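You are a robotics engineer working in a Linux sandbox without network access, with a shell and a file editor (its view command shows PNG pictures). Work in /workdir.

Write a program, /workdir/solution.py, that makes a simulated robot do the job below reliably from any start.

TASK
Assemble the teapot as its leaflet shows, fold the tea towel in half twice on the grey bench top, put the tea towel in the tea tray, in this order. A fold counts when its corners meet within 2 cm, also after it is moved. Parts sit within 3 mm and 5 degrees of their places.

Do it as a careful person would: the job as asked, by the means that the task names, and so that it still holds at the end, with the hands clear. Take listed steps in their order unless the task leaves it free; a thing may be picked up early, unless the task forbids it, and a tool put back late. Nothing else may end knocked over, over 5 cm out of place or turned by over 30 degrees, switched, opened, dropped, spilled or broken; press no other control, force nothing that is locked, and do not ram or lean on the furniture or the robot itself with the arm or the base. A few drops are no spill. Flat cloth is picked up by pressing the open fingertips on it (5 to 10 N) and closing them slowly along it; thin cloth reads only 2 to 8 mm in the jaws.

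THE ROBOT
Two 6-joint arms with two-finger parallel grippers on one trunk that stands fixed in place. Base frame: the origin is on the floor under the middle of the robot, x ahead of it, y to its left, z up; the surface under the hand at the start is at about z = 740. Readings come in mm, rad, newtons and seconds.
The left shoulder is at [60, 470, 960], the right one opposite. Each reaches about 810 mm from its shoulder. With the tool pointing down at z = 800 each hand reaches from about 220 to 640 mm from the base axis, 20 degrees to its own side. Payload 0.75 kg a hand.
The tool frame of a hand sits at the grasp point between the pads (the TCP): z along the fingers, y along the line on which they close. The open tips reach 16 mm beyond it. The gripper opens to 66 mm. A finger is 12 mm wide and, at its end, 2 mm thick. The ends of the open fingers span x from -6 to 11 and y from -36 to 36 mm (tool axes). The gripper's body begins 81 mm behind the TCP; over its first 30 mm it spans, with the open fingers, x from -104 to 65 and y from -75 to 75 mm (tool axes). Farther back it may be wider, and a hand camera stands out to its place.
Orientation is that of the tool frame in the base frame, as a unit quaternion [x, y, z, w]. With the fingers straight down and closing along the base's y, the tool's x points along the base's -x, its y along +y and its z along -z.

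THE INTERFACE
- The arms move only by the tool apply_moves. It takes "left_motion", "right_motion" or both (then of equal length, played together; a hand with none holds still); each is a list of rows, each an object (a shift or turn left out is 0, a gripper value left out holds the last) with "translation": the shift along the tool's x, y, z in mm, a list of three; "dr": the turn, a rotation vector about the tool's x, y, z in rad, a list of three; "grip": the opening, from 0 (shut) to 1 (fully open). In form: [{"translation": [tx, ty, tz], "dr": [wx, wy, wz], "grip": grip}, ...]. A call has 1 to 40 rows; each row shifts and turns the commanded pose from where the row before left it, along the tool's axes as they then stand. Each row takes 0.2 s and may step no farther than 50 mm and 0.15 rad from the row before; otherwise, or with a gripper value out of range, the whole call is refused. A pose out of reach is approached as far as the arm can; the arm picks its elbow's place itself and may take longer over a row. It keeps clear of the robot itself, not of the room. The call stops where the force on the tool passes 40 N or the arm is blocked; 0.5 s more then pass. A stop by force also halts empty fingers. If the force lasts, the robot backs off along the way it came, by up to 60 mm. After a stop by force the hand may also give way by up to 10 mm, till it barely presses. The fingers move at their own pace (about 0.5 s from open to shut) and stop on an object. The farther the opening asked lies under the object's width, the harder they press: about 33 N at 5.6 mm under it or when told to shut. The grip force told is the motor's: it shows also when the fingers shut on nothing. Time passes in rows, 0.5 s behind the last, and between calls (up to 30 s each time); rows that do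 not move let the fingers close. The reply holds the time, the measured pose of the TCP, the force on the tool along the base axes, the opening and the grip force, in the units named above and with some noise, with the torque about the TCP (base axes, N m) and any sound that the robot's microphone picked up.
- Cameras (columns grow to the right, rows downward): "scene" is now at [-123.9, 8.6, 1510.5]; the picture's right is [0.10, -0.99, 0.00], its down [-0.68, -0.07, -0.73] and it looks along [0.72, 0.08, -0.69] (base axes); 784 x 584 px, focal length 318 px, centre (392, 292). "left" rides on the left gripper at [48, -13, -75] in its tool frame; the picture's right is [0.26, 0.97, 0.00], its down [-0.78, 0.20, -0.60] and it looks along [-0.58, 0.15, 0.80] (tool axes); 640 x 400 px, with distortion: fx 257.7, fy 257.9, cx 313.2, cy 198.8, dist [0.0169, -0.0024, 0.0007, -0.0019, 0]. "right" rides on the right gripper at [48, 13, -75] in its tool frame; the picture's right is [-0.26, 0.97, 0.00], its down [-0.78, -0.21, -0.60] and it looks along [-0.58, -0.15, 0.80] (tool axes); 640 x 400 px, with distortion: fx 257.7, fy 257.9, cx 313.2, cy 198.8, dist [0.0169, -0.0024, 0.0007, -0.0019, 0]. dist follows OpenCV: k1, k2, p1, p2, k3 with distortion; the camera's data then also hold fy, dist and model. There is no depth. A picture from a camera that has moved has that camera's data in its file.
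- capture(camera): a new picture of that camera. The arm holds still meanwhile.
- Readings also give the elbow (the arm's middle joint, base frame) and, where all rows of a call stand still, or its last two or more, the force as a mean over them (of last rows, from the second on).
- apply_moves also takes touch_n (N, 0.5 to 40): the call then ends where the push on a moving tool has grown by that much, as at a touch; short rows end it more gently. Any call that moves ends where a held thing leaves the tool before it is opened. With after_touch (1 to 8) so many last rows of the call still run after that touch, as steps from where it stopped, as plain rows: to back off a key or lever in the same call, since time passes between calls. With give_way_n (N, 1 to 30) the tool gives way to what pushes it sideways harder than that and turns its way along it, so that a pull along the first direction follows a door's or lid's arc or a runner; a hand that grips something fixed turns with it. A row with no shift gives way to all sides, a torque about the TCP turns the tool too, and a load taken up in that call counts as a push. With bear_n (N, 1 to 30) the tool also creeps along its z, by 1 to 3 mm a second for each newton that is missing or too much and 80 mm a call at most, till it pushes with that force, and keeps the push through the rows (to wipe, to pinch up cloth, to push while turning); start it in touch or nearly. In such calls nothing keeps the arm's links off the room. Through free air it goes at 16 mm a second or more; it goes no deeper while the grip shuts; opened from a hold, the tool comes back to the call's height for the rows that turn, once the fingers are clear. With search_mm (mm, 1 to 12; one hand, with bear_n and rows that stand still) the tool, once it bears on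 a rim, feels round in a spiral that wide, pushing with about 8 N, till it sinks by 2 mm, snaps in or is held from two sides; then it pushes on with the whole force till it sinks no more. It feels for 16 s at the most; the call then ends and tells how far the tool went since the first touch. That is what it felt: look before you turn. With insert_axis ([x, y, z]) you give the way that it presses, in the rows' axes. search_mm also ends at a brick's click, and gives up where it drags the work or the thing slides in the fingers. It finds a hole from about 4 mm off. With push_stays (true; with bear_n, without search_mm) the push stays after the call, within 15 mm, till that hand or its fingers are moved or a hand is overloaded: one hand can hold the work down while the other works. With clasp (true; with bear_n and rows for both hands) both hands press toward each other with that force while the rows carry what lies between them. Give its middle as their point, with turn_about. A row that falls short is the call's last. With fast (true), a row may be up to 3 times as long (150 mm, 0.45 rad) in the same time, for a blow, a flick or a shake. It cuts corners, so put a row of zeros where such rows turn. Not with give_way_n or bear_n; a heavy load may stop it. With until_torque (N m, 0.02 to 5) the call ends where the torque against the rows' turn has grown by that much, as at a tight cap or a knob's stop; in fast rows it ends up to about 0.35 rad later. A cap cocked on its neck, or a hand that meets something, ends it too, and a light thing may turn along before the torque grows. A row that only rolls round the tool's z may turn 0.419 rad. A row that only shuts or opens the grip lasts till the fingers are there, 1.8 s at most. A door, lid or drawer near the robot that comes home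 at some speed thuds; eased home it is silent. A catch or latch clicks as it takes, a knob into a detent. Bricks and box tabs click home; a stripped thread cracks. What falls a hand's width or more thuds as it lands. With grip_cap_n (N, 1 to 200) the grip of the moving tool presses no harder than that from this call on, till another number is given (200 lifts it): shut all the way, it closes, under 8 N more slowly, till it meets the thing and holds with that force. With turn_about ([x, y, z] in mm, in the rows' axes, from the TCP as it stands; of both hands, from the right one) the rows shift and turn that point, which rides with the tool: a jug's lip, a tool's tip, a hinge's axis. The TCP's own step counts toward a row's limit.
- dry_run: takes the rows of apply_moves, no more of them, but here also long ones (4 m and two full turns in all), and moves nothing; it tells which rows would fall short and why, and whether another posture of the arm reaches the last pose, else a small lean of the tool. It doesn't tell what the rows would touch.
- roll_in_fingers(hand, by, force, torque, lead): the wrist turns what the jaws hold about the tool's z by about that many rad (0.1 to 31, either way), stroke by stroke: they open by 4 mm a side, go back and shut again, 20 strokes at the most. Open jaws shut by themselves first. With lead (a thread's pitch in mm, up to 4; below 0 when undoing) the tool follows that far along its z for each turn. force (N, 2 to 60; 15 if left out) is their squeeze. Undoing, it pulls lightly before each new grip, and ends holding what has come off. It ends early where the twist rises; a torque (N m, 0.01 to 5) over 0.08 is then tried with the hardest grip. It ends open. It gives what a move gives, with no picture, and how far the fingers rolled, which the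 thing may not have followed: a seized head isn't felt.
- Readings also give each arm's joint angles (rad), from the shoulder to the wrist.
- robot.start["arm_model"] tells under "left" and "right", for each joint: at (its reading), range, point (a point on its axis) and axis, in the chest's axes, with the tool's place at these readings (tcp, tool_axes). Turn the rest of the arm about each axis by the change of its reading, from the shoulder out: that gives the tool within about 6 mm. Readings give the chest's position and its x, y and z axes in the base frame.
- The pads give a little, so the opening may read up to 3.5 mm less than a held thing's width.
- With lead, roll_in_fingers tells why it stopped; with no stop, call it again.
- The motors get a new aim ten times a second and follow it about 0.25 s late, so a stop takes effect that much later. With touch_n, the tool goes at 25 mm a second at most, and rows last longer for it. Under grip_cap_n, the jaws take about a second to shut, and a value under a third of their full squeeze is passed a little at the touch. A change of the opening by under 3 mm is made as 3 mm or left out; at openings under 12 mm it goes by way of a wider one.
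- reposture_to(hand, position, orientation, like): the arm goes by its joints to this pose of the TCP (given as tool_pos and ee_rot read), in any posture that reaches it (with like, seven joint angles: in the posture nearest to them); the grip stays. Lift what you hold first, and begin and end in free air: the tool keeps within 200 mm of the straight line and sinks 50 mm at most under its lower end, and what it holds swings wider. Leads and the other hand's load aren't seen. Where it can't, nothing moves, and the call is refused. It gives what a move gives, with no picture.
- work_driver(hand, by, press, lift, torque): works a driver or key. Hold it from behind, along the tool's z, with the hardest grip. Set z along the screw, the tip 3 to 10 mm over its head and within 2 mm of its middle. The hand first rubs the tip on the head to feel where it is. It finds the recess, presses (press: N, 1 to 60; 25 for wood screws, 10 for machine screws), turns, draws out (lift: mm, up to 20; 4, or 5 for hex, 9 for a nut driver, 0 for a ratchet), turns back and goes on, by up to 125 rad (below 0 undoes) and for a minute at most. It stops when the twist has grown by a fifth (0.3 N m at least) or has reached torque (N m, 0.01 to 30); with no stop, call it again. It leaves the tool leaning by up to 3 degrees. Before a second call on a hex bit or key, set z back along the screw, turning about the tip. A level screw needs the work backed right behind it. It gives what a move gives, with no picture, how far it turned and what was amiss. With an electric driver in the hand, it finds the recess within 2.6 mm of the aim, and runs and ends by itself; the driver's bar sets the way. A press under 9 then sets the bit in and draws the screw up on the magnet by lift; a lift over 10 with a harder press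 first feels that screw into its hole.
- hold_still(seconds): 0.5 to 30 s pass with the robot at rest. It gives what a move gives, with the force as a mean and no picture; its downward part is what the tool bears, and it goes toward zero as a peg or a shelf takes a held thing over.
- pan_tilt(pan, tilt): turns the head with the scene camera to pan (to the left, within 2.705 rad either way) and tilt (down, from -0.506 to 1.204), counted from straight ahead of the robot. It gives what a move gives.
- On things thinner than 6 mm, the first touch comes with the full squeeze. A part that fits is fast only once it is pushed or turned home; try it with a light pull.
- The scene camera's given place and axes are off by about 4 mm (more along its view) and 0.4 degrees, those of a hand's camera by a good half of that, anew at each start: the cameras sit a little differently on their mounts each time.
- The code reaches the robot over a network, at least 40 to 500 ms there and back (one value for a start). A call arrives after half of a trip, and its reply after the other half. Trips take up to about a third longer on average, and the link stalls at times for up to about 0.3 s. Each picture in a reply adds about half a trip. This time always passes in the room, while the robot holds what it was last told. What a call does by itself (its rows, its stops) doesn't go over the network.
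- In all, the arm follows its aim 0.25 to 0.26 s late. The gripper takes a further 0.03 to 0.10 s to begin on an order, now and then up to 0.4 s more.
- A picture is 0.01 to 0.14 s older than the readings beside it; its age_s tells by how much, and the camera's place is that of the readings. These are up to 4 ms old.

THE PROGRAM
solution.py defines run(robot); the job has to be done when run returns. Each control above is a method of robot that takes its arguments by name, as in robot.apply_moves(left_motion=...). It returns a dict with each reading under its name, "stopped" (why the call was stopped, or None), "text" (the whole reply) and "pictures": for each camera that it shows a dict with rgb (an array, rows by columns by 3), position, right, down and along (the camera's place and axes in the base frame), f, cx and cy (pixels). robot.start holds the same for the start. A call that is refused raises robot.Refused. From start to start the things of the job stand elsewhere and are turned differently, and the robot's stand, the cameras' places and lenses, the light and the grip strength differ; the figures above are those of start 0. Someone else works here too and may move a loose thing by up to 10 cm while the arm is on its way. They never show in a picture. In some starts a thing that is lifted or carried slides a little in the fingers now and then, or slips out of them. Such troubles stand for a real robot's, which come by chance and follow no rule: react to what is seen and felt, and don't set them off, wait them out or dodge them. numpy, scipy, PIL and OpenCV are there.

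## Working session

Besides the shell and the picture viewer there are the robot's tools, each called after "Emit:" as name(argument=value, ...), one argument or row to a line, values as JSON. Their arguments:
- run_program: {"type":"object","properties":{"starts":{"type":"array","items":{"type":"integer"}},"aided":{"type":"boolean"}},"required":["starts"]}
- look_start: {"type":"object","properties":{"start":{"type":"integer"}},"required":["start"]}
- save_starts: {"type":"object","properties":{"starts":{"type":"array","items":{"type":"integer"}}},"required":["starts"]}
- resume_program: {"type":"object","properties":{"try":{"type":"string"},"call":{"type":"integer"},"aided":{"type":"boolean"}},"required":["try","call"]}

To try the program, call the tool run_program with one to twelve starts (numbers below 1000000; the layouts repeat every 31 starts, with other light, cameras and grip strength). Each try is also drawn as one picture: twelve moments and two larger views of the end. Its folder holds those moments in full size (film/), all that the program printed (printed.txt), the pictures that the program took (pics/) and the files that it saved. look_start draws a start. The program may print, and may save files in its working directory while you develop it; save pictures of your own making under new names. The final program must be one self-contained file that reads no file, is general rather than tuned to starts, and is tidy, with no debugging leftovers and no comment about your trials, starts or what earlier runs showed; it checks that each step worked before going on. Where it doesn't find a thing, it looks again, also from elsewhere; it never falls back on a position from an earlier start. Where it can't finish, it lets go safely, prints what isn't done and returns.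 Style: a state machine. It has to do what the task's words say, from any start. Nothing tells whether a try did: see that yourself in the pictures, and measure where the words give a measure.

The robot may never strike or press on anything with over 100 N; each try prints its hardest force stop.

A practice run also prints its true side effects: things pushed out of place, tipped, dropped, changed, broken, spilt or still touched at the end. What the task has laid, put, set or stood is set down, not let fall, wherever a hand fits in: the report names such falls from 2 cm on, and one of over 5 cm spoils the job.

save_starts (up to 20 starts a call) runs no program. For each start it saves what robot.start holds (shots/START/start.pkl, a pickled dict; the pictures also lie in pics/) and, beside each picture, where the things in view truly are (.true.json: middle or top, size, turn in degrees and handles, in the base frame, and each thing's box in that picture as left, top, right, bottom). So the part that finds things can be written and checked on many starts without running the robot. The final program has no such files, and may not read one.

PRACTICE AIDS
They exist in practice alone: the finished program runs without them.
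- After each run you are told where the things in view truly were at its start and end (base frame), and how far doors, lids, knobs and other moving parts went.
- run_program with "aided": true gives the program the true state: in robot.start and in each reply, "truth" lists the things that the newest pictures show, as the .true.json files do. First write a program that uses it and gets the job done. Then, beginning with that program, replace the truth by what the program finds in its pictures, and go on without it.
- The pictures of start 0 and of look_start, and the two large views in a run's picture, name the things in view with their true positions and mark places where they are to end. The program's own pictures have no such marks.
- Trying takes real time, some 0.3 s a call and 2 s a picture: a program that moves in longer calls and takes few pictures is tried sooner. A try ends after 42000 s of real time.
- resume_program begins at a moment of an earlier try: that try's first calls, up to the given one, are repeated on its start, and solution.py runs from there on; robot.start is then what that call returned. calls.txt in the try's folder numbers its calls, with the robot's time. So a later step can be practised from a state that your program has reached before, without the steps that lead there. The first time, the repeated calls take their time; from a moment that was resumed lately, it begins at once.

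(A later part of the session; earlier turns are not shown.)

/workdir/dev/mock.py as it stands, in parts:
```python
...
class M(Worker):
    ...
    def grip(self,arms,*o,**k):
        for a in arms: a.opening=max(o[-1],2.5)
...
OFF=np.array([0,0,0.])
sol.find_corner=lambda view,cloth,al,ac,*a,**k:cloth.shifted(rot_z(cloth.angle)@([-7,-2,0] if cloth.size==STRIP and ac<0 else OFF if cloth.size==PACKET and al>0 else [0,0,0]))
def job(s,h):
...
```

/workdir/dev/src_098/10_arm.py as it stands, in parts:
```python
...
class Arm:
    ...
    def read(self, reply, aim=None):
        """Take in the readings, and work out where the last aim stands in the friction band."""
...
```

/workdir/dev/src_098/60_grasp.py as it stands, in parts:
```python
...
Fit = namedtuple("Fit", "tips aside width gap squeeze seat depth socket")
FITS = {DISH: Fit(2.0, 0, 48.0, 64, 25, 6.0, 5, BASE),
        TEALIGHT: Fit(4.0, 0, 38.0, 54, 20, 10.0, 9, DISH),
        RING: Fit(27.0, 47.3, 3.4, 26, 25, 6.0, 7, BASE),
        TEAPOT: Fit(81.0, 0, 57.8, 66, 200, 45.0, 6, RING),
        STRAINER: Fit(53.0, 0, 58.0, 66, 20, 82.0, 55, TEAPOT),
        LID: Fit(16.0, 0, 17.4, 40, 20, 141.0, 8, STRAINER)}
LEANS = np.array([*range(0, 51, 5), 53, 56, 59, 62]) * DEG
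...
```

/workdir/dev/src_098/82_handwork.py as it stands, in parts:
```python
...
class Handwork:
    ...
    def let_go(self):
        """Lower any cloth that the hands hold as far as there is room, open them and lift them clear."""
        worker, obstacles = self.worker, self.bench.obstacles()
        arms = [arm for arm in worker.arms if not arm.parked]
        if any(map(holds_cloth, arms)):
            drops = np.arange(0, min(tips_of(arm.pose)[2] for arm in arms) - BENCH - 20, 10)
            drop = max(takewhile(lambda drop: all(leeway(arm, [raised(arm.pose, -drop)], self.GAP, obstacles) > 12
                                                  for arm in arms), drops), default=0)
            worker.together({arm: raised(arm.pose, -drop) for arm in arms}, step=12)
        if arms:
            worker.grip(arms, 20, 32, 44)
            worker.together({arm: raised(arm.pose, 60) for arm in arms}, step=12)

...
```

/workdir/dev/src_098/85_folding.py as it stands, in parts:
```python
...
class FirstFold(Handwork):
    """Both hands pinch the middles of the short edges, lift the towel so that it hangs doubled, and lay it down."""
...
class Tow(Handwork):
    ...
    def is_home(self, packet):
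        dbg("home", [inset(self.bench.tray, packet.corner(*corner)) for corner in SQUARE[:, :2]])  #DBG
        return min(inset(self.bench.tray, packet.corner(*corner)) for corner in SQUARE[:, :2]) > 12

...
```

View /tmp/a.png

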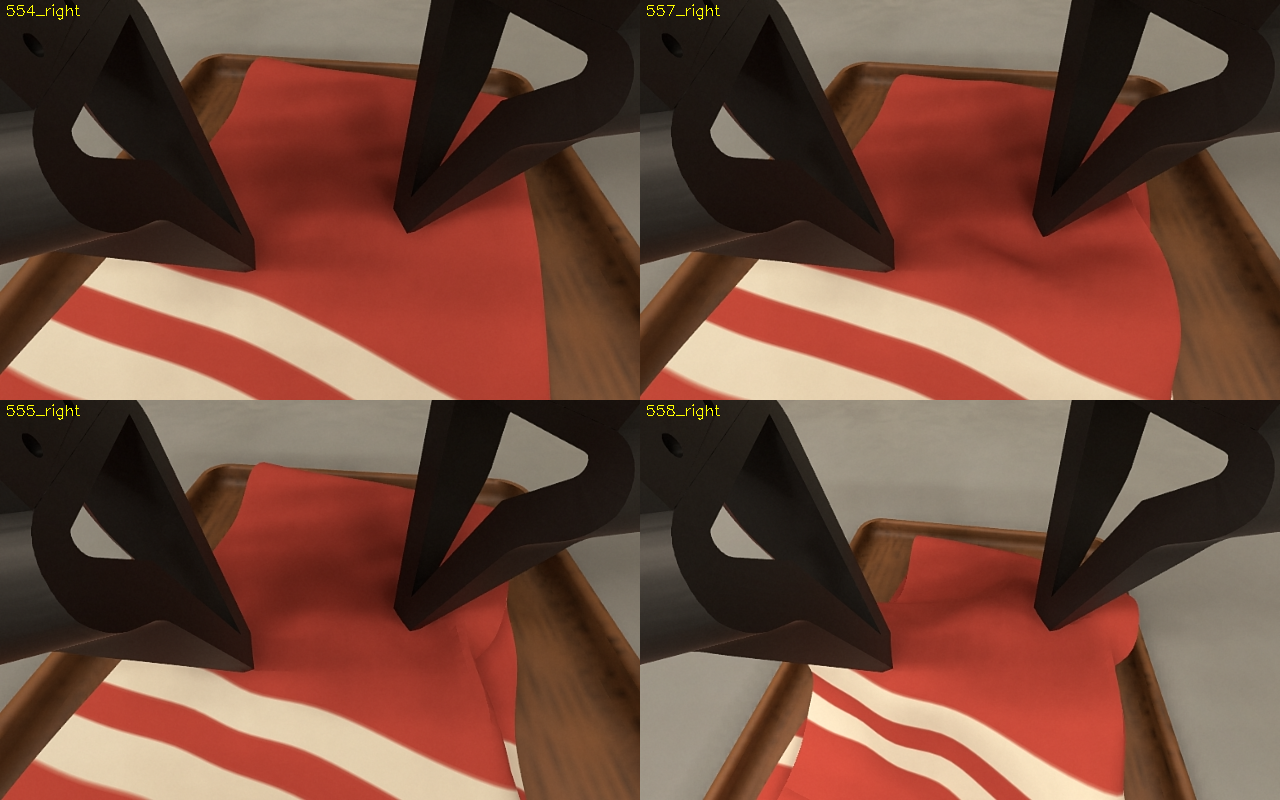

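```bash
cd /workdir && ls runs/099_start1044; grep -H "passed its limit" runs/0[5-9]*/printed.txt runs/0[5-9]*/log.txt | sed 's/(the readings.*//; s/the force on the tool passed its limit//' | cut -c1-150 | tail -50; echo; for f in runs/0[5-9]*/log.txt; do python - "$f" <<'E'
import sys,re
L=open(sys.argv[1]).read().split('\n');i=[k for k,l in enumerate(L) if 'STATE put_in_tray' in l]
if i and any('STATE slide' in l for l in L[i[-1]:]): print(sys.argv[1],sum('STATE slide' in l for l in L[i[-1]:]),[l[:100] for l in L[i[-1]:] if 'home' in l][:3])
E
done
```

```text
calls.txt
film
film.png
pics
printed.txt
solution.py
runs/058_start68/printed.txt:survey: stopped in row 12 (left hand):  at 40 N 
runs/059_start102/printed.txt:look_for_parts: stopped in row 6 (left hand):  at 48 N 
runs/059_start102/printed.txt:look_for_parts: stopped in row 8 (left hand):  at 51 N 
runs/059_start102/printed.txt:look_for_parts: stopped in row 8 (left hand):  at 54 N 
runs/059_start102/printed.txt:look_for_parts: stopped in row 7 (left hand):  at 42 N 
runs/059_start102/printed.txt:give_up: stopped in row 7 (left hand):  at 44 N 
runs/063_start190/printed.txt:fold_again: stopped in row 16 (left hand):  at 44 N 
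runs/063_start190/printed.txt:let_go_of_towel: stopped in row 9 (left hand):  at 41 N 
runs/063_start190/printed.txt:let_go_of_towel: stopped in row 12 (left hand):  at 41 N 
runs/068_start221/printed.txt:seat_part: stopped in row 2 (left hand):  at 40 N 
runs/068_start238/printed.txt:seat_part: stopped in row 1 (left hand):  at 40 N 
runs/070_start233/printed.txt:put_in_tray: stopped in row 5 (right hand):  at 47 N 
runs/070_start233/printed.txt:put_in_tray: stopped in row 8 (right hand):  at 41 N 
runs/070_start233/printed.txt:put_in_tray: stopped in row 8 (right hand):  at 46 N 
runs/070_start233/printed.txt:put_in_tray: stopped in row 9 (right hand):  at 41 N 
runs/070_start233/printed.txt:put_in_tray: stopped in row 9 (right hand):  at 40 N 
runs/099_start1041/printed.txt:slide_towel: stopped in row 3 (right hand):  at 65 N 
runs/058_start68/log.txt:[58 130] TEXT ['stops so far: 1, the hardest at 40 N', 'stopped in row 12 (left hand):  at 40 N 
runs/058_start68/log.txt:[58 130] FAILED stopped in row 12 (left hand):  at 40 N 
runs/059_start102/log.txt:[360 771] TEXT ['stops so far: 1, the hardest at 48 N', 'stopped in row 6 (left hand):  at 48 N 
runs/059_start102/log.txt:[360 771] FAILED stopped in row 6 (left hand):  at 48 N 
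runs/059_start102/log.txt:[363 776] TEXT ['stops so far: 2, the hardest at 51 N', 'stopped in row 8 (left hand):  at 51 N 
runs/059_start102/log.txt:[363 776] FAILED stopped in row 8 (left hand):  at 51 N 
runs/059_start102/log.txt:[366 781] TEXT ['stops so far: 3, the hardest at 54 N', 'stopped in row 8 (left hand):  at 54 N 
runs/059_start102/log.txt:[366 781] FAILED stopped in row 8 (left hand):  at 54 N 
runs/059_start102/log.txt:[369 786] TEXT ['stops so far: 4, the hardest at 54 N', 'stopped in row 7 (left hand):  at 42 N 
runs/059_start102/log.txt:[369 786] FAILED stopped in row 7 (left hand):  at 42 N 
runs/059_start102/log.txt:[372 791] TEXT ['stops so far: 5, the hardest at 54 N', 'stopped in row 7 (left hand):  at 44 N 
runs/059_start102/log.txt:[372 791] FAILED stopped in row 7 (left hand):  at 44 N 
runs/068_start221/log.txt:[138 290] TEXT ['stops so far: 1, the hardest at 40 N', 'stopped in row 2 (left hand):  at 40 N 
runs/068_start221/log.txt:[138 290] FAILED stopped in row 2 (left hand):  at 40 N 
runs/068_start238/log.txt:[179 399] TEXT ['stops so far: 1, the hardest at 40 N', 'stopped in row 1 (left hand):  at 40 N 
runs/068_start238/log.txt:[179 399] FAILED stopped in row 1 (left hand):  at 40 N 
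runs/070_start233/log.txt:[27 917] TEXT ['stops so far: 1, the hardest at 54 N', 'stopped in row 6 (right hand):  at 54 N 
runs/070_start233/log.txt:[43 940] TEXT ['stops so far: 2, the hardest at 54 N', 'stopped in row 8 (right hand):  at 50 N 
runs/070_start233/log.txt:[56 957] TEXT ['stops so far: 3, the hardest at 54 N', 'stopped in row 5 (right hand):  at 47 N 
runs/070_start233/log.txt:[56 957] FAILED stopped in row 5 (right hand):  at 47 N 
runs/070_start233/log.txt:[101 1036] TEXT ['stops so far: 4, the hardest at 54 N', 'stopped in row 6 (right hand):  at 46 N 
runs/070_start233/log.txt:[142 1098] TEXT ['stops so far: 5, the hardest at 54 N', 'stopped in row 8 (right hand):  at 41 N 
runs/070_start233/log.txt:[142 1098] FAILED stopped in row 8 (right hand):  at 41 N 
runs/070_start233/log.txt:[202 1200] TEXT ['stops so far: 6, the hardest at 54 N', 'stopped in row 7 (right hand):  at 46 N 
runs/070_start233/log.txt:[229 1241] TEXT ['stops so far: 7, the hardest at 54 N', 'stopped in row 8 (right hand):  at 46 N 
runs/070_start233/log.txt:[229 1241] FAILED stopped in row 8 (right hand):  at 46 N 
runs/070_start233/log.txt:[290 1345] TEXT ['stops so far: 8, the hardest at 60 N', 'stopped in row 9 (right hand):  at 60 N 
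runs/070_start233/log.txt:[317 1386] TEXT ['stops so far: 9, the hardest at 60 N', 'stopped in row 9 (right hand):  at 41 N 
runs/070_start233/log.txt:[317 1386] FAILED stopped in row 9 (right hand):  at 41 N 
runs/070_start233/log.txt:[395 1515] TEXT ['stops so far: 10, the hardest at 60 N', 'stopped in row 7 (right hand):  at 57 N 
runs/070_start233/log.txt:[408 1534] TEXT ['stops so far: 11, the hardest at 60 N', 'stopped in row 9 (right hand):  at 40 N 
runs/070_start233/log.txt:[408 1534] FAILED stopped in row 9 (right hand):  at 40 N 
runs/070_start233/log.txt:[468 1638] TEXT ['stops so far: 12, the hardest at 60 N', 'stopped in row 7 (right hand):  at 51 N 

runs/055_start32/log.txt 1 ['[456 895] home [np.float64(1.2146089163318852), np.float64(13.327299146659154), np.float64(38.962531', '[467 917] home [np.float64(31.34036440261845), np.float64(34.298188919750835), np.float64(31.7018212']
runs/055_start33/log.txt 1 ['[458 931] home [np.float64(18.109765208827866), np.float64(41.51250631902309), np.float64(24.9030391', '[470 955] home [np.float64(30.49076962920786), np.float64(34.01115685379897), np.float64(32.05206867']
runs/055_start34/log.txt 1 ['[464 924] home [np.float64(15.071993019171554), np.float64(-4.541668732454873), np.float64(16.530329', '[474 944] home [np.float64(32.760316783615295), np.float64(25.693079337056027), np.float64(25.164982']
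runs/056_start34/log.txt 1 ['[55 899] home [np.float64(13.76557390672242), np.float64(5.528928876916066), np.float64(22.120201982', '[65 920] home [np.float64(34.33333020686352), np.float64(33.60288348520655), np.float64(30.760153117']
runs/057_start52/log.txt 1 ['[436 937] home [np.float64(47.34942335327556), np.float64(20.846036459487337), np.float64(2.80829300', '[447 962] home [np.float64(27.92973816835989), np.float64(33.75190297254062), np.float64(32.40931267']
runs/057_start60/log.txt 1 ['[469 939] home [np.float64(7.018181003647189), np.float64(16.6423160953133), np.float64(35.865913857', '[480 961] home [np.float64(28.04667218809891), np.float64(29.414331878716002), np.float64(35.5900740']
runs/058_start62/log.txt 1 ['[479 975] home [np.float64(26.53221483497307), np.float64(17.13661637808919), np.float64(15.61165861', '[491 999] home [np.float64(30.167437791009252), np.float64(29.990554596894874), np.float64(35.604509']
runs/058_start66/log.txt 1 ['[517 1216] home [np.float64(35.83651791115189), np.float64(14.180299033346614), np.float64(7.3050466', '[527 1238] home [np.float64(14.16257246142986), np.float64(27.422681659914595), np.float64(38.932225']
runs/058_start67/log.txt 1 ['[490 1025] home [np.float64(19.16853397110186), np.float64(7.284538802912137), np.float64(15.2522907', '[501 1048] home [np.float64(26.62304023305447), np.float64(26.987371326064704), np.float64(33.219432']
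runs/058_start68/log.txt 1 ['[564 1091] home [np.float64(16.39655277235073), np.float64(3.6460993712660423), np.float64(17.645694', '[575 1114] home [np.float64(25.931758083868104), np.float64(29.754087013986513), np.float64(36.27177']
runs/058_start73/log.txt 1 ['[474 1005] home [np.float64(13.80601775525043), np.float64(-20.46849374522111), np.float64(11.818655', '[485 1031] home [np.float64(27.442852608728696), np.float64(24.96862553220569), np.float64(35.754553']
runs/058_start74/log.txt 1 ['[445 1126] home [np.float64(25.369181734234054), np.float64(19.98680183131237), np.float64(18.014446', '[456 1155] home [np.float64(30.276076878959977), np.float64(29.297501761327112), np.float64(34.86106']
runs/058_start77/log.txt 1 ['[535 1056] home [np.float64(7.897309619362479), np.float64(-11.145731211803964), np.float64(17.55514', '[546 1080] home [np.float64(33.47471137843917), np.float64(22.803268398117332), np.float64(22.698860']
runs/058_start78/log.txt 1 ['[482 1015] home [np.float64(5.2141806692143025), np.float64(6.430444844093046), np.float64(27.676904', '[493 1039] home [np.float64(21.96591874808026), np.float64(24.316956135338103), np.float64(41.699088']
runs/058_start82/log.txt 1 ['[504 1006] home [np.float64(24.335813482724873), np.float64(24.31449934681564), np.float64(22.024547', '[516 1029] home [np.float64(26.910574625904612), np.float64(32.20411123353508), np.float64(33.801067']
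runs/058_start90/log.txt 1 ['[490 946] home [np.float64(3.645459695671285), np.float64(13.486902257191502), np.float64(34.7830512', '[502 970] home [np.float64(36.150439461112484), np.float64(27.117882287273765), np.float64(25.722968']
runs/059_start100/log.txt 1 ['[479 967] home [np.float64(0.6994284037029388), np.float64(1.5788366008443404), np.float64(37.726969', '[491 992] home [np.float64(32.96256052254671), np.float64(29.338063652620505), np.float64(30.1643471']
runs/059_start93/log.txt 1 ['[399 866] home [np.float64(39.6428934484614), np.float64(28.610461187551017), np.float64(8.611248077', '[411 890] home [np.float64(27.73940810795816), np.float64(36.280556526262316), np.float64(29.7309527']
runs/059_start96/log.txt 1 ['[471 1139] home [np.float64(9.267753522760653), np.float64(-9.07333592359926), np.float64(22.4689119', '[482 1166] home [np.float64(26.722225858060273), np.float64(23.709090362303986), np.float64(35.43174']
runs/059_start97/log.txt 1 ['[455 1081] home [np.float64(-3.1395227574459175), np.float64(6.05169063865883), np.float64(41.662759', '[466 1106] home [np.float64(29.719995033905395), np.float64(30.203786450967), np.float64(35.81441144']
runs/061_start106/log.txt 1 ['[553 1156] home [np.float64(39.89954188253803), np.float64(28.611695779033163), np.float64(6.0666653', '[565 1180] home [np.float64(26.89883473322949), np.float64(32.56364967694053), np.float64(33.5356222']
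runs/062_start117/log.txt 1 ['[528 1211] home [np.float64(36.9183548132599), np.float64(31.417858816673114), np.float64(5.37497903', '[538 1235] home [np.float64(27.881149565717912), np.float64(37.30619215065878), np.float64(28.716644']
runs/062_start121/log.txt 2 ['[486 1091] home [np.float64(1.789859197828548), np.float64(-19.25432323529545), np.float64(25.211433', '[498 1119] home [np.float64(9.280897274335832), np.float64(24.72572349861307), np.float64(41.5114825', '[510 1145] home [np.float64(33.5326824794642), np.float64(28.082762262515935), np.float64(26.8309814']
runs/062_start122/log.txt 1 ['[459 914] home [np.float64(19.540564345166686), np.float64(40.95263507214858), np.float64(25.7304001', '[470 935] home [np.float64(32.41554454424465), np.float64(35.59948033850635), np.float64(28.23411126']
runs/062_start125/log.txt 1 ['[466 958] home [np.float64(5.97489949122242), np.float64(19.75798848314102), np.float64(40.943961130', '[477 982] home [np.float64(24.57517420879799), np.float64(30.73362513648545), np.float64(35.32010368']
runs/062_start126/log.txt 1 ['[455 948] home [np.float64(43.681768936628416), np.float64(24.623841283702912), np.float64(4.7798528', '[466 970] home [np.float64(26.822561538212195), np.float64(29.430916572396384), np.float64(36.639393']
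runs/062_start135/log.txt 1 ['[461 959] home [np.float64(15.317709309292765), np.float64(8.215621474907488), np.float64(23.3917548', '[474 986] home [np.float64(30.44447632134656), np.float64(31.279414629048006), np.float64(30.8149985']
runs/064_start190/log.txt 1 ['[469 1012] home [np.float64(37.14703535033576), np.float64(14.7165507128202), np.float64(6.595892352', '[479 1033] home [np.float64(19.53632559711385), np.float64(28.066703398357756), np.float64(37.953183']
runs/064_start191/log.txt 1 ['[508 1142] home [np.float64(2.9255206399640015), np.float64(16.446240393897874), np.float64(40.55849', '[522 1170] home [np.float64(30.47102386526724), np.float64(31.31170182294762), np.float64(34.6883828']
runs/065_start129/log.txt 1 ['[675 1665] home [np.float64(-2.0009679502125683), np.float64(21.726533334947824), np.float64(45.7092', '[687 1694] home [np.float64(29.728101598637178), np.float64(32.126606136256065), np.float64(31.67422']
runs/065_start146/log.txt 1 ['[451 1016] home [np.float64(8.72353535802856), np.float64(21.320620266669017), np.float64(36.8135721', '[461 1038] home [np.float64(30.70984913348166), np.float64(33.61331326342049), np.float64(32.3949400']
runs/068_start218/log.txt 1 ['[493 1058] home [np.float64(34.94930718457873), np.float64(33.24901769457269), np.float64(9.96926034', '[503 1081] home [np.float64(29.428928033545695), np.float64(38.02955084908582), np.float64(27.975847']
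runs/068_start219/log.txt 1 ['[476 949] home [np.float64(27.34178866308264), np.float64(40.786941807773545), np.float64(7.14929624', '[488 972] home [np.float64(29.673982073811967), np.float64(37.67634558540212), np.float64(28.3236660']
runs/068_start220/log.txt 1 ['[494 970] home [np.float64(-3.3353036673818792), np.float64(-0.2932791266720489), np.float64(35.6945', '[505 992] home [np.float64(22.476026422504926), np.float64(34.70625286070856), np.float64(31.2937937']
runs/068_start233/log.txt 1 ['[488 921] home [np.float64(7.934381361387972), np.float64(16.344871771091604), np.float64(39.3996113', '[498 941] home [np.float64(26.35762656792285), np.float64(29.13953949714191), np.float64(36.86406410']
runs/070_start233/log.txt 3 []
runs/076_start236/log.txt 1 ['[488 1035] home [np.float64(2.6985753973016173), np.float64(17.63823517660059), np.float64(49.394392', '[500 1059] home [np.float64(25.557792516953835), np.float64(28.09871259239874), np.float64(37.960786']
runs/076_start238/log.txt 1 ['[472 1028] home [np.float64(2.0481973447531914), np.float64(21.682615395261422), np.float64(45.90282', '[484 1054] home [np.float64(31.107401325291242), np.float64(34.31777802866539), np.float64(31.691589']
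runs/076_start240/log.txt 1 ['[470 972] home [np.float64(2.74784845463457), np.float64(11.651802288453043), np.float64(45.86654302', '[480 994] home [np.float64(30.49901513517217), np.float64(28.378825209676535), np.float64(35.4297147']
runs/076_start250/log.txt 1 ['[448 881] home [np.float64(2.8483488215301795), np.float64(15.550214504171313), np.float64(46.310331', '[459 903] home [np.float64(31.884569162142622), np.float64(31.897092536321438), np.float64(34.111833']
runs/076_start259/log.txt 1 ['[477 1030] home [np.float64(11.744427175636169), np.float64(7.893904472120489), np.float64(33.438938', '[490 1058] home [np.float64(29.217120183114776), np.float64(27.98712394899722), np.float64(34.910677']
runs/076_start267/log.txt 1 ['[510 1019] home [np.float64(5.481052951014121), np.float64(24.41037005583543), np.float64(42.1995800', '[521 1040] home [np.float64(29.710345054021634), np.float64(34.354430634768754), np.float64(31.66407']
runs/076_start269/log.txt 1 ['[455 904] home [np.float64(-8.976098274983737), np.float64(1.8257365206600937), np.float64(48.172757', '[467 928] home [np.float64(32.070338265180716), np.float64(32.61769554239264), np.float64(33.3831782']
runs/076_start277/log.txt 1 ['[466 939] home [np.float64(7.386922206111473), np.float64(24.540762705059326), np.float64(42.2183659', '[476 959] home [np.float64(26.615166518381532), np.float64(31.180593526529503), np.float64(34.839807']
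runs/077_start279/log.txt 1 ['[437 997] home [np.float64(6.071133141341571), np.float64(7.161896048784831), np.float64(42.81567435', '[449 1025] home [np.float64(27.698712403902526), np.float64(30.908692344974956), np.float64(35.09763']
runs/077_start280/log.txt 1 ['[474 929] home [np.float64(8.300238329799617), np.float64(17.29099412647782), np.float64(43.76911078', '[485 952] home [np.float64(30.193724411533175), np.float64(32.35386841080071), np.float64(33.6612231']
runs/077_start284/log.txt 1 ['[494 1002] home [np.float64(4.648698316672835), np.float64(10.47602558488259), np.float64(41.9035856', '[506 1025] home [np.float64(29.25855590545622), np.float64(31.16135880929306), np.float64(34.8392314']
runs/077_start285/log.txt 1 ['[504 976] home [np.float64(1.6647473563699187), np.float64(4.660169298248792), np.float64(43.8908653', '[515 998] home [np.float64(30.295710428715196), np.float64(28.722300405077476), np.float64(34.179247']
runs/077_start287/log.txt 1 ['[503 1022] home [np.float64(5.301912444587919), np.float64(4.182548208034012), np.float64(39.4684439', '[515 1046] home [np.float64(29.892556105460166), np.float64(27.08955361814759), np.float64(32.029121']
runs/078_start294/log.txt 1 ['[487 994] home [np.float64(5.935120067434729), np.float64(14.059866717932636), np.float64(41.3847189', '[498 1017] home [np.float64(30.743769358238755), np.float64(32.09579917413796), np.float64(33.938784']
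runs/078_start295/log.txt 1 ['[489 957] home [np.float64(8.61835250682188), np.float64(16.8987227585205), np.float64(41.7281142987', '[502 981] home [np.float64(33.3422612114776), np.float64(26.949576607171537), np.float64(25.22404876']
runs/078_start296/log.txt 1 ['[491 1010] home [np.float64(5.845076997863366), np.float64(5.948921873490129), np.float64(39.0034709', '[502 1034] home [np.float64(30.27220854977978), np.float64(27.523605685110923), np.float64(32.210337']
runs/078_start298/log.txt 1 ['[480 988] home [np.float64(8.91192304454858), np.float64(7.888542926563424), np.float64(38.665574775', '[490 1010] home [np.float64(24.93880732103052), np.float64(25.66481589536229), np.float64(37.4493375']
runs/078_start300/log.txt 1 ['[449 929] home [np.float64(9.664002406189482), np.float64(18.055608339722085), np.float64(36.5204410', '[461 954] home [np.float64(27.18880752061208), np.float64(33.006828942873184), np.float64(32.9962612']
runs/078_start301/log.txt 1 ['[481 986] home [np.float64(4.85347071097922), np.float64(2.6221081204401173), np.float64(39.39594484', '[492 1008] home [np.float64(25.856254056819644), np.float64(28.902910284409586), np.float64(37.14791']
runs/078_start303/log.txt 1 ['[465 901] home [np.float64(6.40673765079365), np.float64(12.479643387314926), np.float64(42.56962369', '[477 924] home [np.float64(29.440758877201244), np.float64(32.9184317070412), np.float64(33.08162007']
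runs/078_start305/log.txt 1 ['[443 989] home [np.float64(6.061934942982685), np.float64(13.777511300964576), np.float64(42.9856805', '[455 1015] home [np.float64(28.99150656964679), np.float64(28.59146606763526), np.float64(35.7827059']
runs/079_start306/log.txt 1 ['[535 1109] home [np.float64(39.51465933982716), np.float64(30.585009176831935), np.float64(-13.49020', '[545 1131] home [np.float64(26.786965321489077), np.float64(35.8822889543874), np.float64(30.1519854']
runs/079_start307/log.txt 1 ['[505 968] home [np.float64(2.1010553539876184), np.float64(9.595013755494836), np.float64(44.7986784', '[516 991] home [np.float64(32.305119507053796), np.float64(21.739219227985153), np.float64(19.402827']
runs/079_start308/log.txt 1 ['[551 1177] home [np.float64(2.283695860625949), np.float64(6.496585274138999), np.float64(45.3380488', '[562 1201] home [np.float64(30.516389542980367), np.float64(32.206230498773444), np.float64(33.79882']
runs/079_start311/log.txt 1 ['[482 970] home [np.float64(5.554261158312473), np.float64(6.654876969413403), np.float64(39.25772139', '[493 993] home [np.float64(26.511455948287157), np.float64(25.71525782746044), np.float64(35.1207300']
runs/079_start312/log.txt 1 ['[453 884] home [np.float64(6.642711280371715), np.float64(8.623494843640334), np.float64(40.85775316', '[465 907] home [np.float64(29.16672184378327), np.float64(28.036464524800728), np.float64(34.5620338']
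runs/079_start313/log.txt 1 ['[487 992] home [np.float64(4.581461293156759), np.float64(6.721281778547385), np.float64(42.44566441', '[499 1016] home [np.float64(29.12865124058625), np.float64(28.780487463046917), np.float64(37.223748']
runs/079_start314/log.txt 1 ['[482 1134] home [np.float64(3.2385630966081074), np.float64(6.589519494423386), np.float64(41.777570', '[493 1159] home [np.float64(31.98333800337879), np.float64(25.65078186038754), np.float64(22.8056689']
runs/079_start322/log.txt 1 ['[444 899] home [np.float64(8.282505885598605), np.float64(11.418605688844186), np.float64(41.7415214', '[455 922] home [np.float64(28.96356883621098), np.float64(27.071729840523723), np.float64(35.0172618']
runs/095_start1001/log.txt 1 ['[517 1009] home [np.float64(4.032731616746386), np.float64(8.516813752132135), np.float64(43.1373791', '[530 1033] home [np.float64(30.278317141927232), np.float64(29.761299299462987), np.float64(32.82226']
runs/095_start330/log.txt 1 ['[527 1098] home [np.float64(8.358799610389742), np.float64(16.542700809000333), np.float64(42.284572', '[537 1120] home [np.float64(28.687192491623442), np.float64(30.73145026037044), np.float64(35.298166']
runs/095_start331/log.txt 1 ['[458 949] home [np.float64(1.0853435339505992), np.float64(4.341126099446278), np.float64(43.5643734', '[470 974] home [np.float64(28.73580896509116), np.float64(27.46264059283167), np.float64(31.89082006']
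runs/095_start334/log.txt 1 ['[480 1158] home [np.float64(6.3869332387832065), np.float64(14.12729558564386), np.float64(43.654623', '[491 1185] home [np.float64(26.11317356239837), np.float64(28.36642521510135), np.float64(37.6620892']
```

```bash
cd /workdir && python - <<'E'
import re
def sub(f,a,b):
    s=open(f).read();assert s.count(a)==1,(f,a,s.count(a));open(f,'w').write(s.replace(a,b))
sub('src/85_folding.py','for corner in SQUARE[:, :2]) > 12','for corner in SQUARE[:, :2]) > 4')
sub('src/82_handwork.py','''        if arms:
            worker.grip(arms, 20, 32, 44)
            worker.together''','''        shut = [arm for arm in arms if arm.opening < 20]
        if shut:
            worker.grip(shut, 20, 32, 44)
        if arms:
            worker.together''')
sub('src/60_grasp.py','48.0, 64, 25,','48.0, 64, 200,')
sub('src/60_grasp.py','3.4, 26, 25,','3.4, 26, 200,')
sub('src/60_grasp.py','58.0, 66, 20,','58.0, 66, 200,')
sub('src/60_grasp.py','17.4, 40, 20,','17.4, 40, 200,')
sub('dev/mock.py','sol.find_corner=lambda','sol.FirstFold.check_even=lambda *a:None\nsol.find_corner=lambda')
E
sh dev/mk.sh ""
```

```text
(no output)
```

Emit:
run_program(
  starts=[1041,1042,1044,1027,1030,1007,1008,1012,1015,1001,308,302],
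  aided=true,
)

```text
start 1041: the program ran to its end; ended at 971 s after 472 calls; force stops 0; side effects: none; picture: runs/105_start1041/film.png
truly, at the start (base frame, mm): teapot warmer base middle [506.0, 309.0, 746.0], turned 39.0 degrees; candle dish middle [389.0, -526.0, 746.0], turned 17.0 degrees; tealight middle [650.0, -307.0, 748.0], turned 134.0 degrees; warmer ring middle [496.0, 531.0, 762.0], turned -19.0 degrees; enamel teapot middle [316.0, 357.0, 786.0], turned -101.0 degrees; tea strainer middle [355.0, 525.0, 773.0], turned 101.0 degrees; teapot lid middle [723.0, -214.0, 756.0], turned 25.0 degrees; tea towel middle [351.0, 12.0, 741.0], its own corners [[204.0, -194.0, 741.0], [486.0, -194.0, 741.0], [491.0, 208.0, 741.0], [210.0, 209.0, 744.0]], 100% lying open; grey bench top top [550.0, 0.0, 740.0], turned -90.0 degrees; tray top [369.0, -339.0, 746.0], turned -94.0 degrees; tea tray middle [369.0, -339.0, 749.0], turned -94.0 degrees
truly, at the end (base frame, mm): teapot warmer base middle [505.0, 309.0, 746.0], turned 39.0 degrees; warmer ring middle [504.0, 309.0, 768.0], turned -50.0 degrees; enamel teapot middle [505.0, 311.0, 831.0], turned 175.0 degrees; tea strainer middle [505.0, 311.0, 855.0], turned 67.0 degrees; teapot lid middle [504.0, 311.0, 897.0], turned 157.0 degrees; tea towel middle [377.0, -333.0, 750.0], its own corners [[296.0, -247.0, 748.0], [301.0, -246.0, 747.0], [300.0, -248.0, 751.0], [299.0, -245.0, 749.0]], 27% lying open; grey bench top top [550.0, 0.0, 740.0], turned -90.0 degrees; tray top [369.0, -339.0, 746.0], turned -94.0 degrees
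go_to_part: the teapot is not where it was
All done.

start 1042: the program ran to its end; ended at 939 s after 487 calls; force stops 0; side effects: none; picture: runs/105_start1042/film.png
truly, at the start (base frame, mm): teapot warmer base middle [499.0, 242.0, 746.0], turned -80.0 degrees; candle dish middle [614.0, -101.0, 746.0], turned -106.0 degrees; tealight middle [628.0, -295.0, 748.0], turned -111.0 degrees; warmer ring middle [637.0, 284.0, 762.0], turned 87.0 degrees; enamel teapot middle [319.0, 336.0, 786.0], turned -93.0 degrees; tea strainer middle [518.0, 369.0, 773.0], turned 123.0 degrees; teapot lid middle [753.0, -448.0, 756.0], turned 83.0 degrees; tea towel middle [435.0, -49.0, 741.0], its own corners [[286.0, -254.0, 742.0], [568.0, -256.0, 741.0], [577.0, 147.0, 741.0], [295.0, 149.0, 744.0]], 100% lying open; grey bench top top [600.0, -50.0, 740.0], turned -90.0 degrees; tray top [410.0, -398.0, 746.0], turned -109.0 degrees; tea tray middle [410.0, -398.0, 749.0], turned -109.0 degrees
truly, at the end (base frame, mm): teapot warmer base middle [499.0, 242.0, 746.0], turned -80.0 degrees; warmer ring middle [498.0, 242.0, 768.0], turned 37.0 degrees; enamel teapot middle [499.0, 243.0, 831.0], turned 180.0 degrees; tea strainer middle [500.0, 243.0, 855.0], turned 168.0 degrees; teapot lid middle [501.0, 243.0, 897.0], turned 168.0 degrees; tea towel middle [418.0, -403.0, 750.0], its own corners [[362.0, -299.0, 748.0], [367.0, -301.0, 747.0], [356.0, -307.0, 751.0], [353.0, -305.0, 749.0]], 28% lying open; grey bench top top [600.0, -50.0, 740.0], turned -90.0 degrees; tray top [410.0, -398.0, 746.0], turned -109.0 degrees; tea tray middle [410.0, -398.0, 749.0], turned -109.0 degrees
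All done.

start 1044: the program ran to its end; ended at 927 s after 467 calls; force stops 0; side effects: none; picture: runs/105_start1044/film.png
truly, at the start (base frame, mm): teapot warmer base middle [476.0, 445.0, 746.0], turned -99.0 degrees; candle dish middle [668.0, -205.0, 746.0], turned 22.0 degrees; tealight middle [607.0, 69.0, 748.0], turned 16.0 degrees; warmer ring middle [620.0, 483.0, 762.0], turned -83.0 degrees; enamel teapot middle [326.0, 463.0, 786.0], turned -91.0 degrees; tea strainer middle [552.0, 617.0, 773.0], turned -90.0 degrees; teapot lid middle [630.0, -96.0, 756.0], turned 90.0 degrees; tea towel middle [398.0, 168.0, 741.0], its own corners [[251.0, -37.0, 741.0], [532.0, -38.0, 741.0], [538.0, 364.0, 741.0], [257.0, 365.0, 744.0]], 100% lying open; grey bench top top [600.0, 150.0, 740.0], turned -90.0 degrees; tray top [391.0, -238.0, 746.0], turned -76.0 degrees; tea tray middle [391.0, -238.0, 749.0], turned -76.0 degrees; teapot leaflet middle [835.0, 333.0, 873.0], turned -81.0 degrees
truly, at the end (base frame, mm): teapot warmer base middle [475.0, 445.0, 746.0], turned -99.0 degrees; warmer ring middle [476.0, 445.0, 768.0], turned -87.0 degrees; enamel teapot middle [477.0, 446.0, 831.0], turned 180.0 degrees; tea strainer middle [476.0, 445.0, 855.0], turned -108.0 degrees; teapot lid middle [476.0, 445.0, 897.0], turned 174.0 degrees; tea towel middle [404.0, -227.0, 750.0], its own corners [[304.0, -164.0, 748.0], [308.0, -163.0, 747.0], [307.0, -169.0, 752.0], [306.0, -165.0, 750.0]], 27% lying open; grey bench top top [600.0, 150.0, 740.0], turned -90.0 degrees; tray top [391.0, -238.0, 746.0], turned -76.0 degrees
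go_to_part: the candle dish is not where it was
All done.

start 1027: the program ran to its end; ended at 976 s after 499 calls; force stops 0; side effects: none; picture: runs/105_start1027/film.png
truly, at the start (base frame, mm): teapot warmer base middle [432.0, 190.0, 746.0], turned -89.0 degrees; candle dish middle [567.0, -164.0, 746.0], turned 29.0 degrees; tealight middle [715.0, -225.0, 748.0], turned 146.0 degrees; warmer ring middle [574.0, 328.0, 762.0], turned -117.0 degrees; enamel teapot middle [272.0, 297.0, 786.0], turned -99.0 degrees; tea strainer middle [425.0, 456.0, 773.0], turned 54.0 degrees; teapot lid middle [606.0, -516.0, 756.0], turned 13.0 degrees; tea towel middle [353.0, -102.0, 741.0], its own corners [[182.0, -288.0, 741.0], [462.0, -322.0, 741.0], [516.0, 77.0, 741.0], [237.0, 110.0, 744.0]], 100% lying open; grey bench top top [550.0, -100.0, 740.0], turned -90.0 degrees; tray top [334.0, -459.0, 746.0], turned -93.0 degrees; tea tray middle [334.0, -459.0, 749.0], turned -93.0 degrees
truly, at the end (base frame, mm): teapot warmer base middle [430.0, 191.0, 746.0], turned -89.0 degrees; warmer ring middle [429.0, 191.0, 768.0], turned -137.0 degrees; enamel teapot middle [431.0, 191.0, 831.0], turned -178.0 degrees; tea strainer middle [431.0, 191.0, 855.0], turned 20.0 degrees; teapot lid middle [431.0, 190.0, 897.0], turned 108.0 degrees; tea towel middle [345.0, -457.0, 750.0], its own corners [[268.0, -366.0, 749.0], [272.0, -367.0, 747.0], [264.0, -377.0, 751.0], [262.0, -374.0, 749.0]], 28% lying open; grey bench top top [550.0, -100.0, 740.0], turned -90.0 degrees; tray top [334.0, -459.0, 746.0], turned -93.0 degrees; tea tray middle [334.0, -459.0, 749.0], turned -93.0 degrees; notched panel middle [460.0, 925.0,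 865.0], turned -90.0 degrees; bulb holder middle [260.0, 940.0, 752.0], turned -90.0 degrees; notched panel middle [460.0, 975.0, 865.0], turned -90.0 degrees
seat_part: stopped in row 7 (left hand): the held thing left the tool; the commanded pose is now the measured one
All done.

start 1030: the program ran to its end; ended at 616 s after 308 calls; force stops 0; side effects: none; picture: runs/105_start1030/film.png
truly, at the start (base frame, mm): teapot warmer base middle [484.0, 335.0, 746.0], turned -95.0 degrees; candle dish middle [445.0, -450.0, 746.0], turned -110.0 degrees; tealight middle [609.0, -202.0, 748.0], turned -35.0 degrees; warmer ring middle [635.0, 481.0, 762.0], turned 51.0 degrees; enamel teapot middle [305.0, 406.0, 786.0], turned -93.0 degrees; tea strainer middle [662.0, 213.0, 773.0], turned -148.0 degrees; teapot lid middle [753.0, -336.0, 756.0], turned -45.0 degrees; tea towel middle [455.0, 48.0, 741.0], its own corners [[335.0, -174.0, 741.0], [614.0, -139.0, 741.0], [569.0, 261.0, 741.0], [291.0, 226.0, 744.0]], 100% lying open; grey bench top top [600.0, 50.0, 740.0], turned -90.0 degrees; tray top [382.0, -279.0, 746.0], turned -81.0 degrees; tea tray middle [382.0, -279.0, 749.0], turned -81.0 degrees
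truly, at the end (base frame, mm): teapot warmer base middle [483.0, 335.0, 746.0], turned -95.0 degrees; warmer ring middle [483.0, 335.0, 768.0], turned 33.0 degrees; enamel teapot middle [484.0, 335.0, 831.0], turned 179.0 degrees; tea strainer middle [483.0, 335.0, 855.0], turned -142.0 degrees; teapot lid middle [828.0, -383.0, 756.0], turned -45.0 degrees; tea towel middle [455.0, 47.0, 741.0], its own corners [[335.0, -174.0, 741.0], [614.0, -140.0, 741.0], [570.0, 259.0, 741.0], [291.0, 224.0, 744.0]], 100% lying open; grey bench top top [600.0, 50.0, 740.0], turned -90.0 degrees; tray top [382.0, -279.0, 746.0], turned -81.0 degrees
go_to_part: the lid is not where it was
go_to_part: no hand can take the lid to its place
go_to_part: no hand can take the lid to its place
go_to_part: no hand can take the lid to its place
go_to_part: no hand can take the lid to its place
go_to_part: no hand can take the lid to its place
go_to_part: no hand can take the lid to its place
go_to_part: no hand can take the lid to its place
Not done: assemble the teapot; fold the tea towel; fold it again; put it in the tea tray

start 1007: the program ran to its end; ended at 1084 s after 516 calls; force stops 0; side effects: none; picture: runs/105_start1007/film.png
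truly, at the start (base frame, mm): teapot warmer base middle [439.0, 345.0, 746.0], turned -5.0 degrees; candle dish middle [554.0, -118.0, 746.0], turned 101.0 degrees; tealight middle [561.0, -231.0, 748.0], turned 138.0 degrees; warmer ring middle [544.0, 502.0, 762.0], turned -105.0 degrees; enamel teapot middle [257.0, 368.0, 786.0], turned -88.0 degrees; tea strainer middle [397.0, 517.0, 773.0], turned -123.0 degrees; teapot lid middle [634.0, -397.0, 756.0], turned -74.0 degrees; tea towel middle [385.0, 51.0, 741.0], its own corners [[236.0, -154.0, 742.0], [518.0, -156.0, 741.0], [527.0, 247.0, 741.0], [245.0, 249.0, 744.0]], 100% lying open; grey bench top top [550.0, 50.0, 740.0], turned -90.0 degrees; tray top [341.0, -276.0, 746.0], turned -84.0 degrees; teapot leaflet middle [747.0, 328.0, 873.0], turned -87.0 degrees
truly, at the end (base frame, mm): teapot warmer base middle [439.0, 345.0, 746.0], turned -5.0 degrees; warmer ring middle [440.0, 345.0, 768.0], turned -125.0 degrees; enamel teapot middle [440.0, 345.0, 831.0], turned 179.0 degrees; tea strainer middle [441.0, 345.0, 855.0], turned -142.0 degrees; teapot lid middle [441.0, 345.0, 897.0], turned 25.0 degrees; tea towel middle [348.0, -271.0, 750.0], its own corners [[256.0, -194.0, 749.0], [261.0, -196.0, 747.0], [264.0, -196.0, 752.0], [259.0, -196.0, 750.0]], 27% lying open; grey bench top top [550.0, 50.0, 740.0], turned -90.0 degrees; tray top [341.0, -276.0, 746.0], turned -84.0 degrees
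seat_part: the strainer has swung in the fingers
All done.

start 1008: the program ran to its end; ended at 1115 s after 531 calls; force stops 0; side effects: none; picture: runs/105_start1008/film.png
truly, at the start (base frame, mm): teapot warmer base middle [522.0, 301.0, 746.0], turned -57.0 degrees; candle dish middle [621.0, -113.0, 746.0], turned -37.0 degrees; tealight middle [668.0, -352.0, 748.0], turned 43.0 degrees; warmer ring middle [605.0, 514.0, 762.0], turned -173.0 degrees; enamel teapot middle [309.0, 396.0, 786.0], turned -87.0 degrees; tea strainer middle [479.0, 461.0, 773.0], turned 159.0 degrees; teapot lid middle [595.0, -461.0, 756.0], turned 149.0 degrees; tea towel middle [391.0, -21.0, 741.0], its own corners [[244.0, -226.0, 741.0], [525.0, -227.0, 741.0], [531.0, 175.0, 741.0], [250.0, 176.0, 743.0]], 100% lying open; grey bench top top [550.0, 0.0, 740.0], turned -90.0 degrees; tray top [334.0, -352.0, 746.0], turned -98.0 degrees; tea tray middle [334.0, -352.0, 749.0], turned -98.0 degrees
truly, at the end (base frame, mm): teapot warmer base middle [522.0, 301.0, 746.0], turned -57.0 degrees; warmer ring middle [521.0, 301.0, 768.0], turned 165.0 degrees; enamel teapot middle [522.0, 301.0, 831.0], turned 179.0 degrees; tea strainer middle [522.0, 302.0, 855.0], turned 140.0 degrees; teapot lid middle [522.0, 302.0, 897.0], turned -162.0 degrees; tea towel middle [344.0, -349.0, 750.0], its own corners [[271.0, -256.0, 748.0], [278.0, -257.0, 747.0], [276.0, -256.0, 751.0], [274.0, -254.0, 749.0]], 27% lying open; grey bench top top [550.0, 0.0, 740.0], turned -90.0 degrees; tray top [334.0, -352.0, 746.0], turned -98.0 degrees
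All done.

start 1012: the program ran to its end; ended at 944 s after 485 calls; force stops 0; side effects: none; picture: runs/105_start1012/film.png
truly, at the start (base frame, mm): teapot warmer base middle [485.0, 288.0, 746.0], turned -86.0 degrees; candle dish middle [571.0, -536.0, 746.0], turned 150.0 degrees; tealight middle [604.0, -372.0, 748.0], turned 16.0 degrees; warmer ring middle [521.0, 502.0, 762.0], turned 143.0 degrees; enamel teapot middle [333.0, 326.0, 786.0], turned -85.0 degrees; tea strainer middle [612.0, 244.0, 773.0], turned 35.0 degrees; teapot lid middle [664.0, -139.0, 756.0], turned 142.0 degrees; tea towel middle [402.0, 4.0, 741.0], its own corners [[284.0, -219.0, 742.0], [563.0, -182.0, 741.0], [514.0, 218.0, 741.0], [236.0, 180.0, 743.0]], 100% lying open; grey bench top top [600.0, 0.0, 740.0], turned -90.0 degrees; tray top [380.0, -347.0, 746.0], turned -90.0 degrees; tea tray middle [380.0, -347.0, 749.0], turned -90.0 degrees
truly, at the end (base frame, mm): teapot warmer base middle [485.0, 288.0, 746.0], turned -86.0 degrees; warmer ring middle [484.0, 288.0, 768.0], turned 117.0 degrees; enamel teapot middle [484.0, 288.0, 831.0], turned -179.0 degrees; tea strainer middle [484.0, 288.0, 855.0], turned 33.0 degrees; teapot lid middle [485.0, 288.0, 897.0], turned -152.0 degrees; tea towel middle [394.0, -346.0, 750.0], its own corners [[307.0, -265.0, 749.0], [313.0, -266.0, 747.0], [311.0, -264.0, 751.0], [309.0, -263.0, 749.0]], 27% lying open; grey bench top top [600.0, 0.0, 740.0], turned -90.0 degrees; tray top [380.0, -347.0, 746.0], turned -90.0 degrees
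All done.

start 1015: the program ran to its end; ended at 1016 s after 494 calls; force stops 0; side effects: none; picture: runs/105_start1015/film.png
truly, at the start (base frame, mm): teapot warmer base middle [424.0, 310.0, 746.0], turned -90.0 degrees; candle dish middle [582.0, -335.0, 746.0], turned 115.0 degrees; tealight middle [579.0, -70.0, 748.0], turned 147.0 degrees; warmer ring middle [584.0, 316.0, 762.0], turned -6.0 degrees; enamel teapot middle [259.0, 318.0, 786.0], turned -95.0 degrees; tea strainer middle [342.0, 544.0, 773.0], turned 53.0 degrees; teapot lid middle [635.0, -236.0, 756.0], turned -71.0 degrees; tea towel middle [356.0, 18.0, 741.0], its own corners [[211.0, -189.0, 741.0], [492.0, -186.0, 741.0], [494.0, 216.0, 741.0], [213.0, 213.0, 743.0]], 100% lying open; grey bench top top [550.0, 0.0, 740.0], turned -90.0 degrees; tray top [362.0, -394.0, 746.0], turned -91.0 degrees
truly, at the end (base frame, mm): teapot warmer base middle [424.0, 310.0, 746.0], turned -90.0 degrees; warmer ring middle [423.0, 310.0, 768.0], turned -11.0 degrees; enamel teapot middle [424.0, 310.0, 831.0], turned -179.0 degrees; tea strainer middle [424.0, 310.0, 855.0], turned 13.0 degrees; teapot lid middle [424.0, 309.0, 897.0], turned 3.0 degrees; tea towel middle [364.0, -393.0, 750.0], its own corners [[275.0, -313.0, 749.0], [281.0, -313.0, 747.0], [279.0, -319.0, 752.0], [276.0, -316.0, 750.0]], 28% lying open; grey bench top top [550.0, 0.0, 740.0], turned -90.0 degrees; tray top [362.0, -394.0, 746.0], turned -91.0 degrees; tea tray middle [362.0, -394.0, 749.0], turned -91.0 degrees
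seat_part: stopped in row 8 (left hand): the held thing left the tool; the commanded pose is now the measured one
All done.

start 1001: the program ran to its end; ended at 977 s after 504 calls; force stops 0; side effects: none; picture: runs/105_start1001/film.png
truly, at the start (base frame, mm): teapot warmer base middle [526.0, 275.0, 746.0], turned -172.0 degrees; candle dish middle [643.0, -465.0, 746.0], turned -85.0 degrees; tealight middle [607.0, -210.0, 748.0], turned 31.0 degrees; warmer ring middle [685.0, 412.0, 762.0], turned 33.0 degrees; enamel teapot middle [358.0, 295.0, 786.0], turned -101.0 degrees; tea strainer middle [504.0, 442.0, 773.0], turned -16.0 degrees; teapot lid middle [631.0, -320.0, 756.0], turned 115.0 degrees; tea towel middle [413.0, -59.0, 741.0], its own corners [[260.0, -260.0, 741.0], [541.0, -269.0, 741.0], [559.0, 133.0, 741.0], [278.0, 142.0, 744.0]], 100% lying open; grey bench top top [600.0, -50.0, 740.0], turned -90.0 degrees; tray top [384.0, -427.0, 746.0], turned -96.0 degrees; tea tray middle [384.0, -427.0, 749.0], turned -96.0 degrees
truly, at the end (base frame, mm): teapot warmer base middle [526.0, 275.0, 746.0], turned -172.0 degrees; warmer ring middle [527.0, 275.0, 768.0], turned -58.0 degrees; enamel teapot middle [527.0, 275.0, 831.0], turned -179.0 degrees; tea strainer middle [528.0, 275.0, 855.0], turned -35.0 degrees; teapot lid middle [527.0, 275.0, 897.0], turned -165.0 degrees; tea towel middle [378.0, -440.0, 750.0], its own corners [[282.0, -370.0, 749.0], [288.0, -370.0, 747.0], [284.0, -373.0, 752.0], [282.0, -371.0, 750.0]], 27% lying open; grey bench top top [600.0, -50.0, 740.0], turned -90.0 degrees; tray top [384.0, -427.0, 746.0], turned -96.0 degrees; tea tray middle [384.0, -427.0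, 749.0], turned -96.0 degrees
seat_part: stopped in row 7 (left hand): the held thing left the tool; the commanded pose is now the measured one
All done.

start 308: the program ran to its end; ended at 986 s after 465 calls; force stops 0; side effects: none; picture: runs/105_start308/film.png
truly, at the start (base frame, mm): teapot warmer base middle [494.0, 287.0, 746.0], turned -112.0 degrees; candle dish middle [578.0, -11.0, 746.0], turned -165.0 degrees; tealight middle [564.0, -514.0, 748.0], turned -125.0 degrees; warmer ring middle [549.0, 498.0, 762.0], turned 95.0 degrees; enamel teapot middle [268.0, 342.0, 786.0], turned 77.0 degrees; tea strainer middle [413.0, 457.0, 773.0], turned 2.0 degrees; teapot lid middle [755.0, -283.0, 756.0], turned 162.0 degrees; tea towel middle [371.0, -23.0, 741.0], its own corners [[225.0, -229.0, 741.0], [506.0, -228.0, 741.0], [511.0, 173.0, 741.0], [230.0, 173.0, 744.0]], 100% lying open; grey bench top top [550.0, 0.0, 740.0], turned -90.0 degrees; tray top [349.0, -365.0, 746.0], turned -96.0 degrees; tea tray middle [349.0, -365.0, 749.0], turned -96.0 degrees
truly, at the end (base frame, mm): teapot warmer base middle [494.0, 287.0, 746.0], turned -112.0 degrees; warmer ring middle [493.0, 287.0, 768.0], turned 70.0 degrees; enamel teapot middle [494.0, 287.0, 831.0], turned 1.0 degrees; tea strainer middle [495.0, 287.0, 855.0], turned -17.0 degrees; teapot lid middle [494.0, 287.0, 897.0], turned -60.0 degrees; tea towel middle [355.0, -365.0, 750.0], its own corners [[274.0, -281.0, 748.0], [279.0, -281.0, 747.0], [276.0, -281.0, 751.0], [276.0, -278.0, 749.0]], 27% lying open; grey bench top top [550.0, 0.0, 740.0], turned -90.0 degrees; tray top [349.0, -365.0, 746.0], turned -96.0 degrees; tea tray middle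 [349.0, -365.0, 749.0], turned -96.0 degrees
All done.

start 302: the program ran to its end; ended at 1117 s after 502 calls; force stops 0; side effects: none; picture: runs/105_start302/film.png
truly, at the start (base frame, mm): teapot warmer base middle [424.0, 310.0, 746.0], turned -90.0 degrees; candle dish middle [582.0, -335.0, 746.0], turned 115.0 degrees; tealight middle [579.0, -70.0, 748.0], turned 147.0 degrees; warmer ring middle [584.0, 316.0, 762.0], turned -6.0 degrees; enamel teapot middle [259.0, 318.0, 786.0], turned -95.0 degrees; tea strainer middle [342.0, 544.0, 773.0], turned 53.0 degrees; teapot lid middle [635.0, -236.0, 756.0], turned -71.0 degrees; tea towel middle [356.0, 18.0, 741.0], its own corners [[211.0, -189.0, 741.0], [492.0, -186.0, 741.0], [494.0, 216.0, 741.0], [213.0, 213.0, 743.0]], 100% lying open; grey bench top top [550.0, 0.0, 740.0], turned -90.0 degrees; tray top [362.0, -394.0, 746.0], turned -91.0 degrees; tea tray middle [362.0, -394.0, 749.0], turned -91.0 degrees; teapot leaflet middle [811.0, 149.0, 873.0], turned -91.0 degrees
truly, at the end (base frame, mm): teapot warmer base middle [429.0, 390.0, 746.0], turned -90.0 degrees; warmer ring middle [428.0, 390.0, 768.0], turned 0.0 degrees; enamel teapot middle [429.0, 390.0, 831.0], turned -179.0 degrees; tea strainer middle [429.0, 390.0, 855.0], turned 25.0 degrees; teapot lid middle [429.0, 390.0, 897.0], turned 18.0 degrees; tea towel middle [369.0, -389.0, 750.0], its own corners [[291.0, -301.0, 748.0], [296.0, -301.0, 747.0], [292.0, -306.0, 751.0], [289.0, -303.0, 749.0]], 27% lying open; grey bench top top [550.0, 0.0, 740.0], turned -90.0 degrees; tray top [362.0, -394.0, 746.0], turned -91.0 degrees; tea tray middle [362.0, -394.0, 749.0], turned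 -91.0 degrees
seat_part: the warmer base is not where it was
All done.
```

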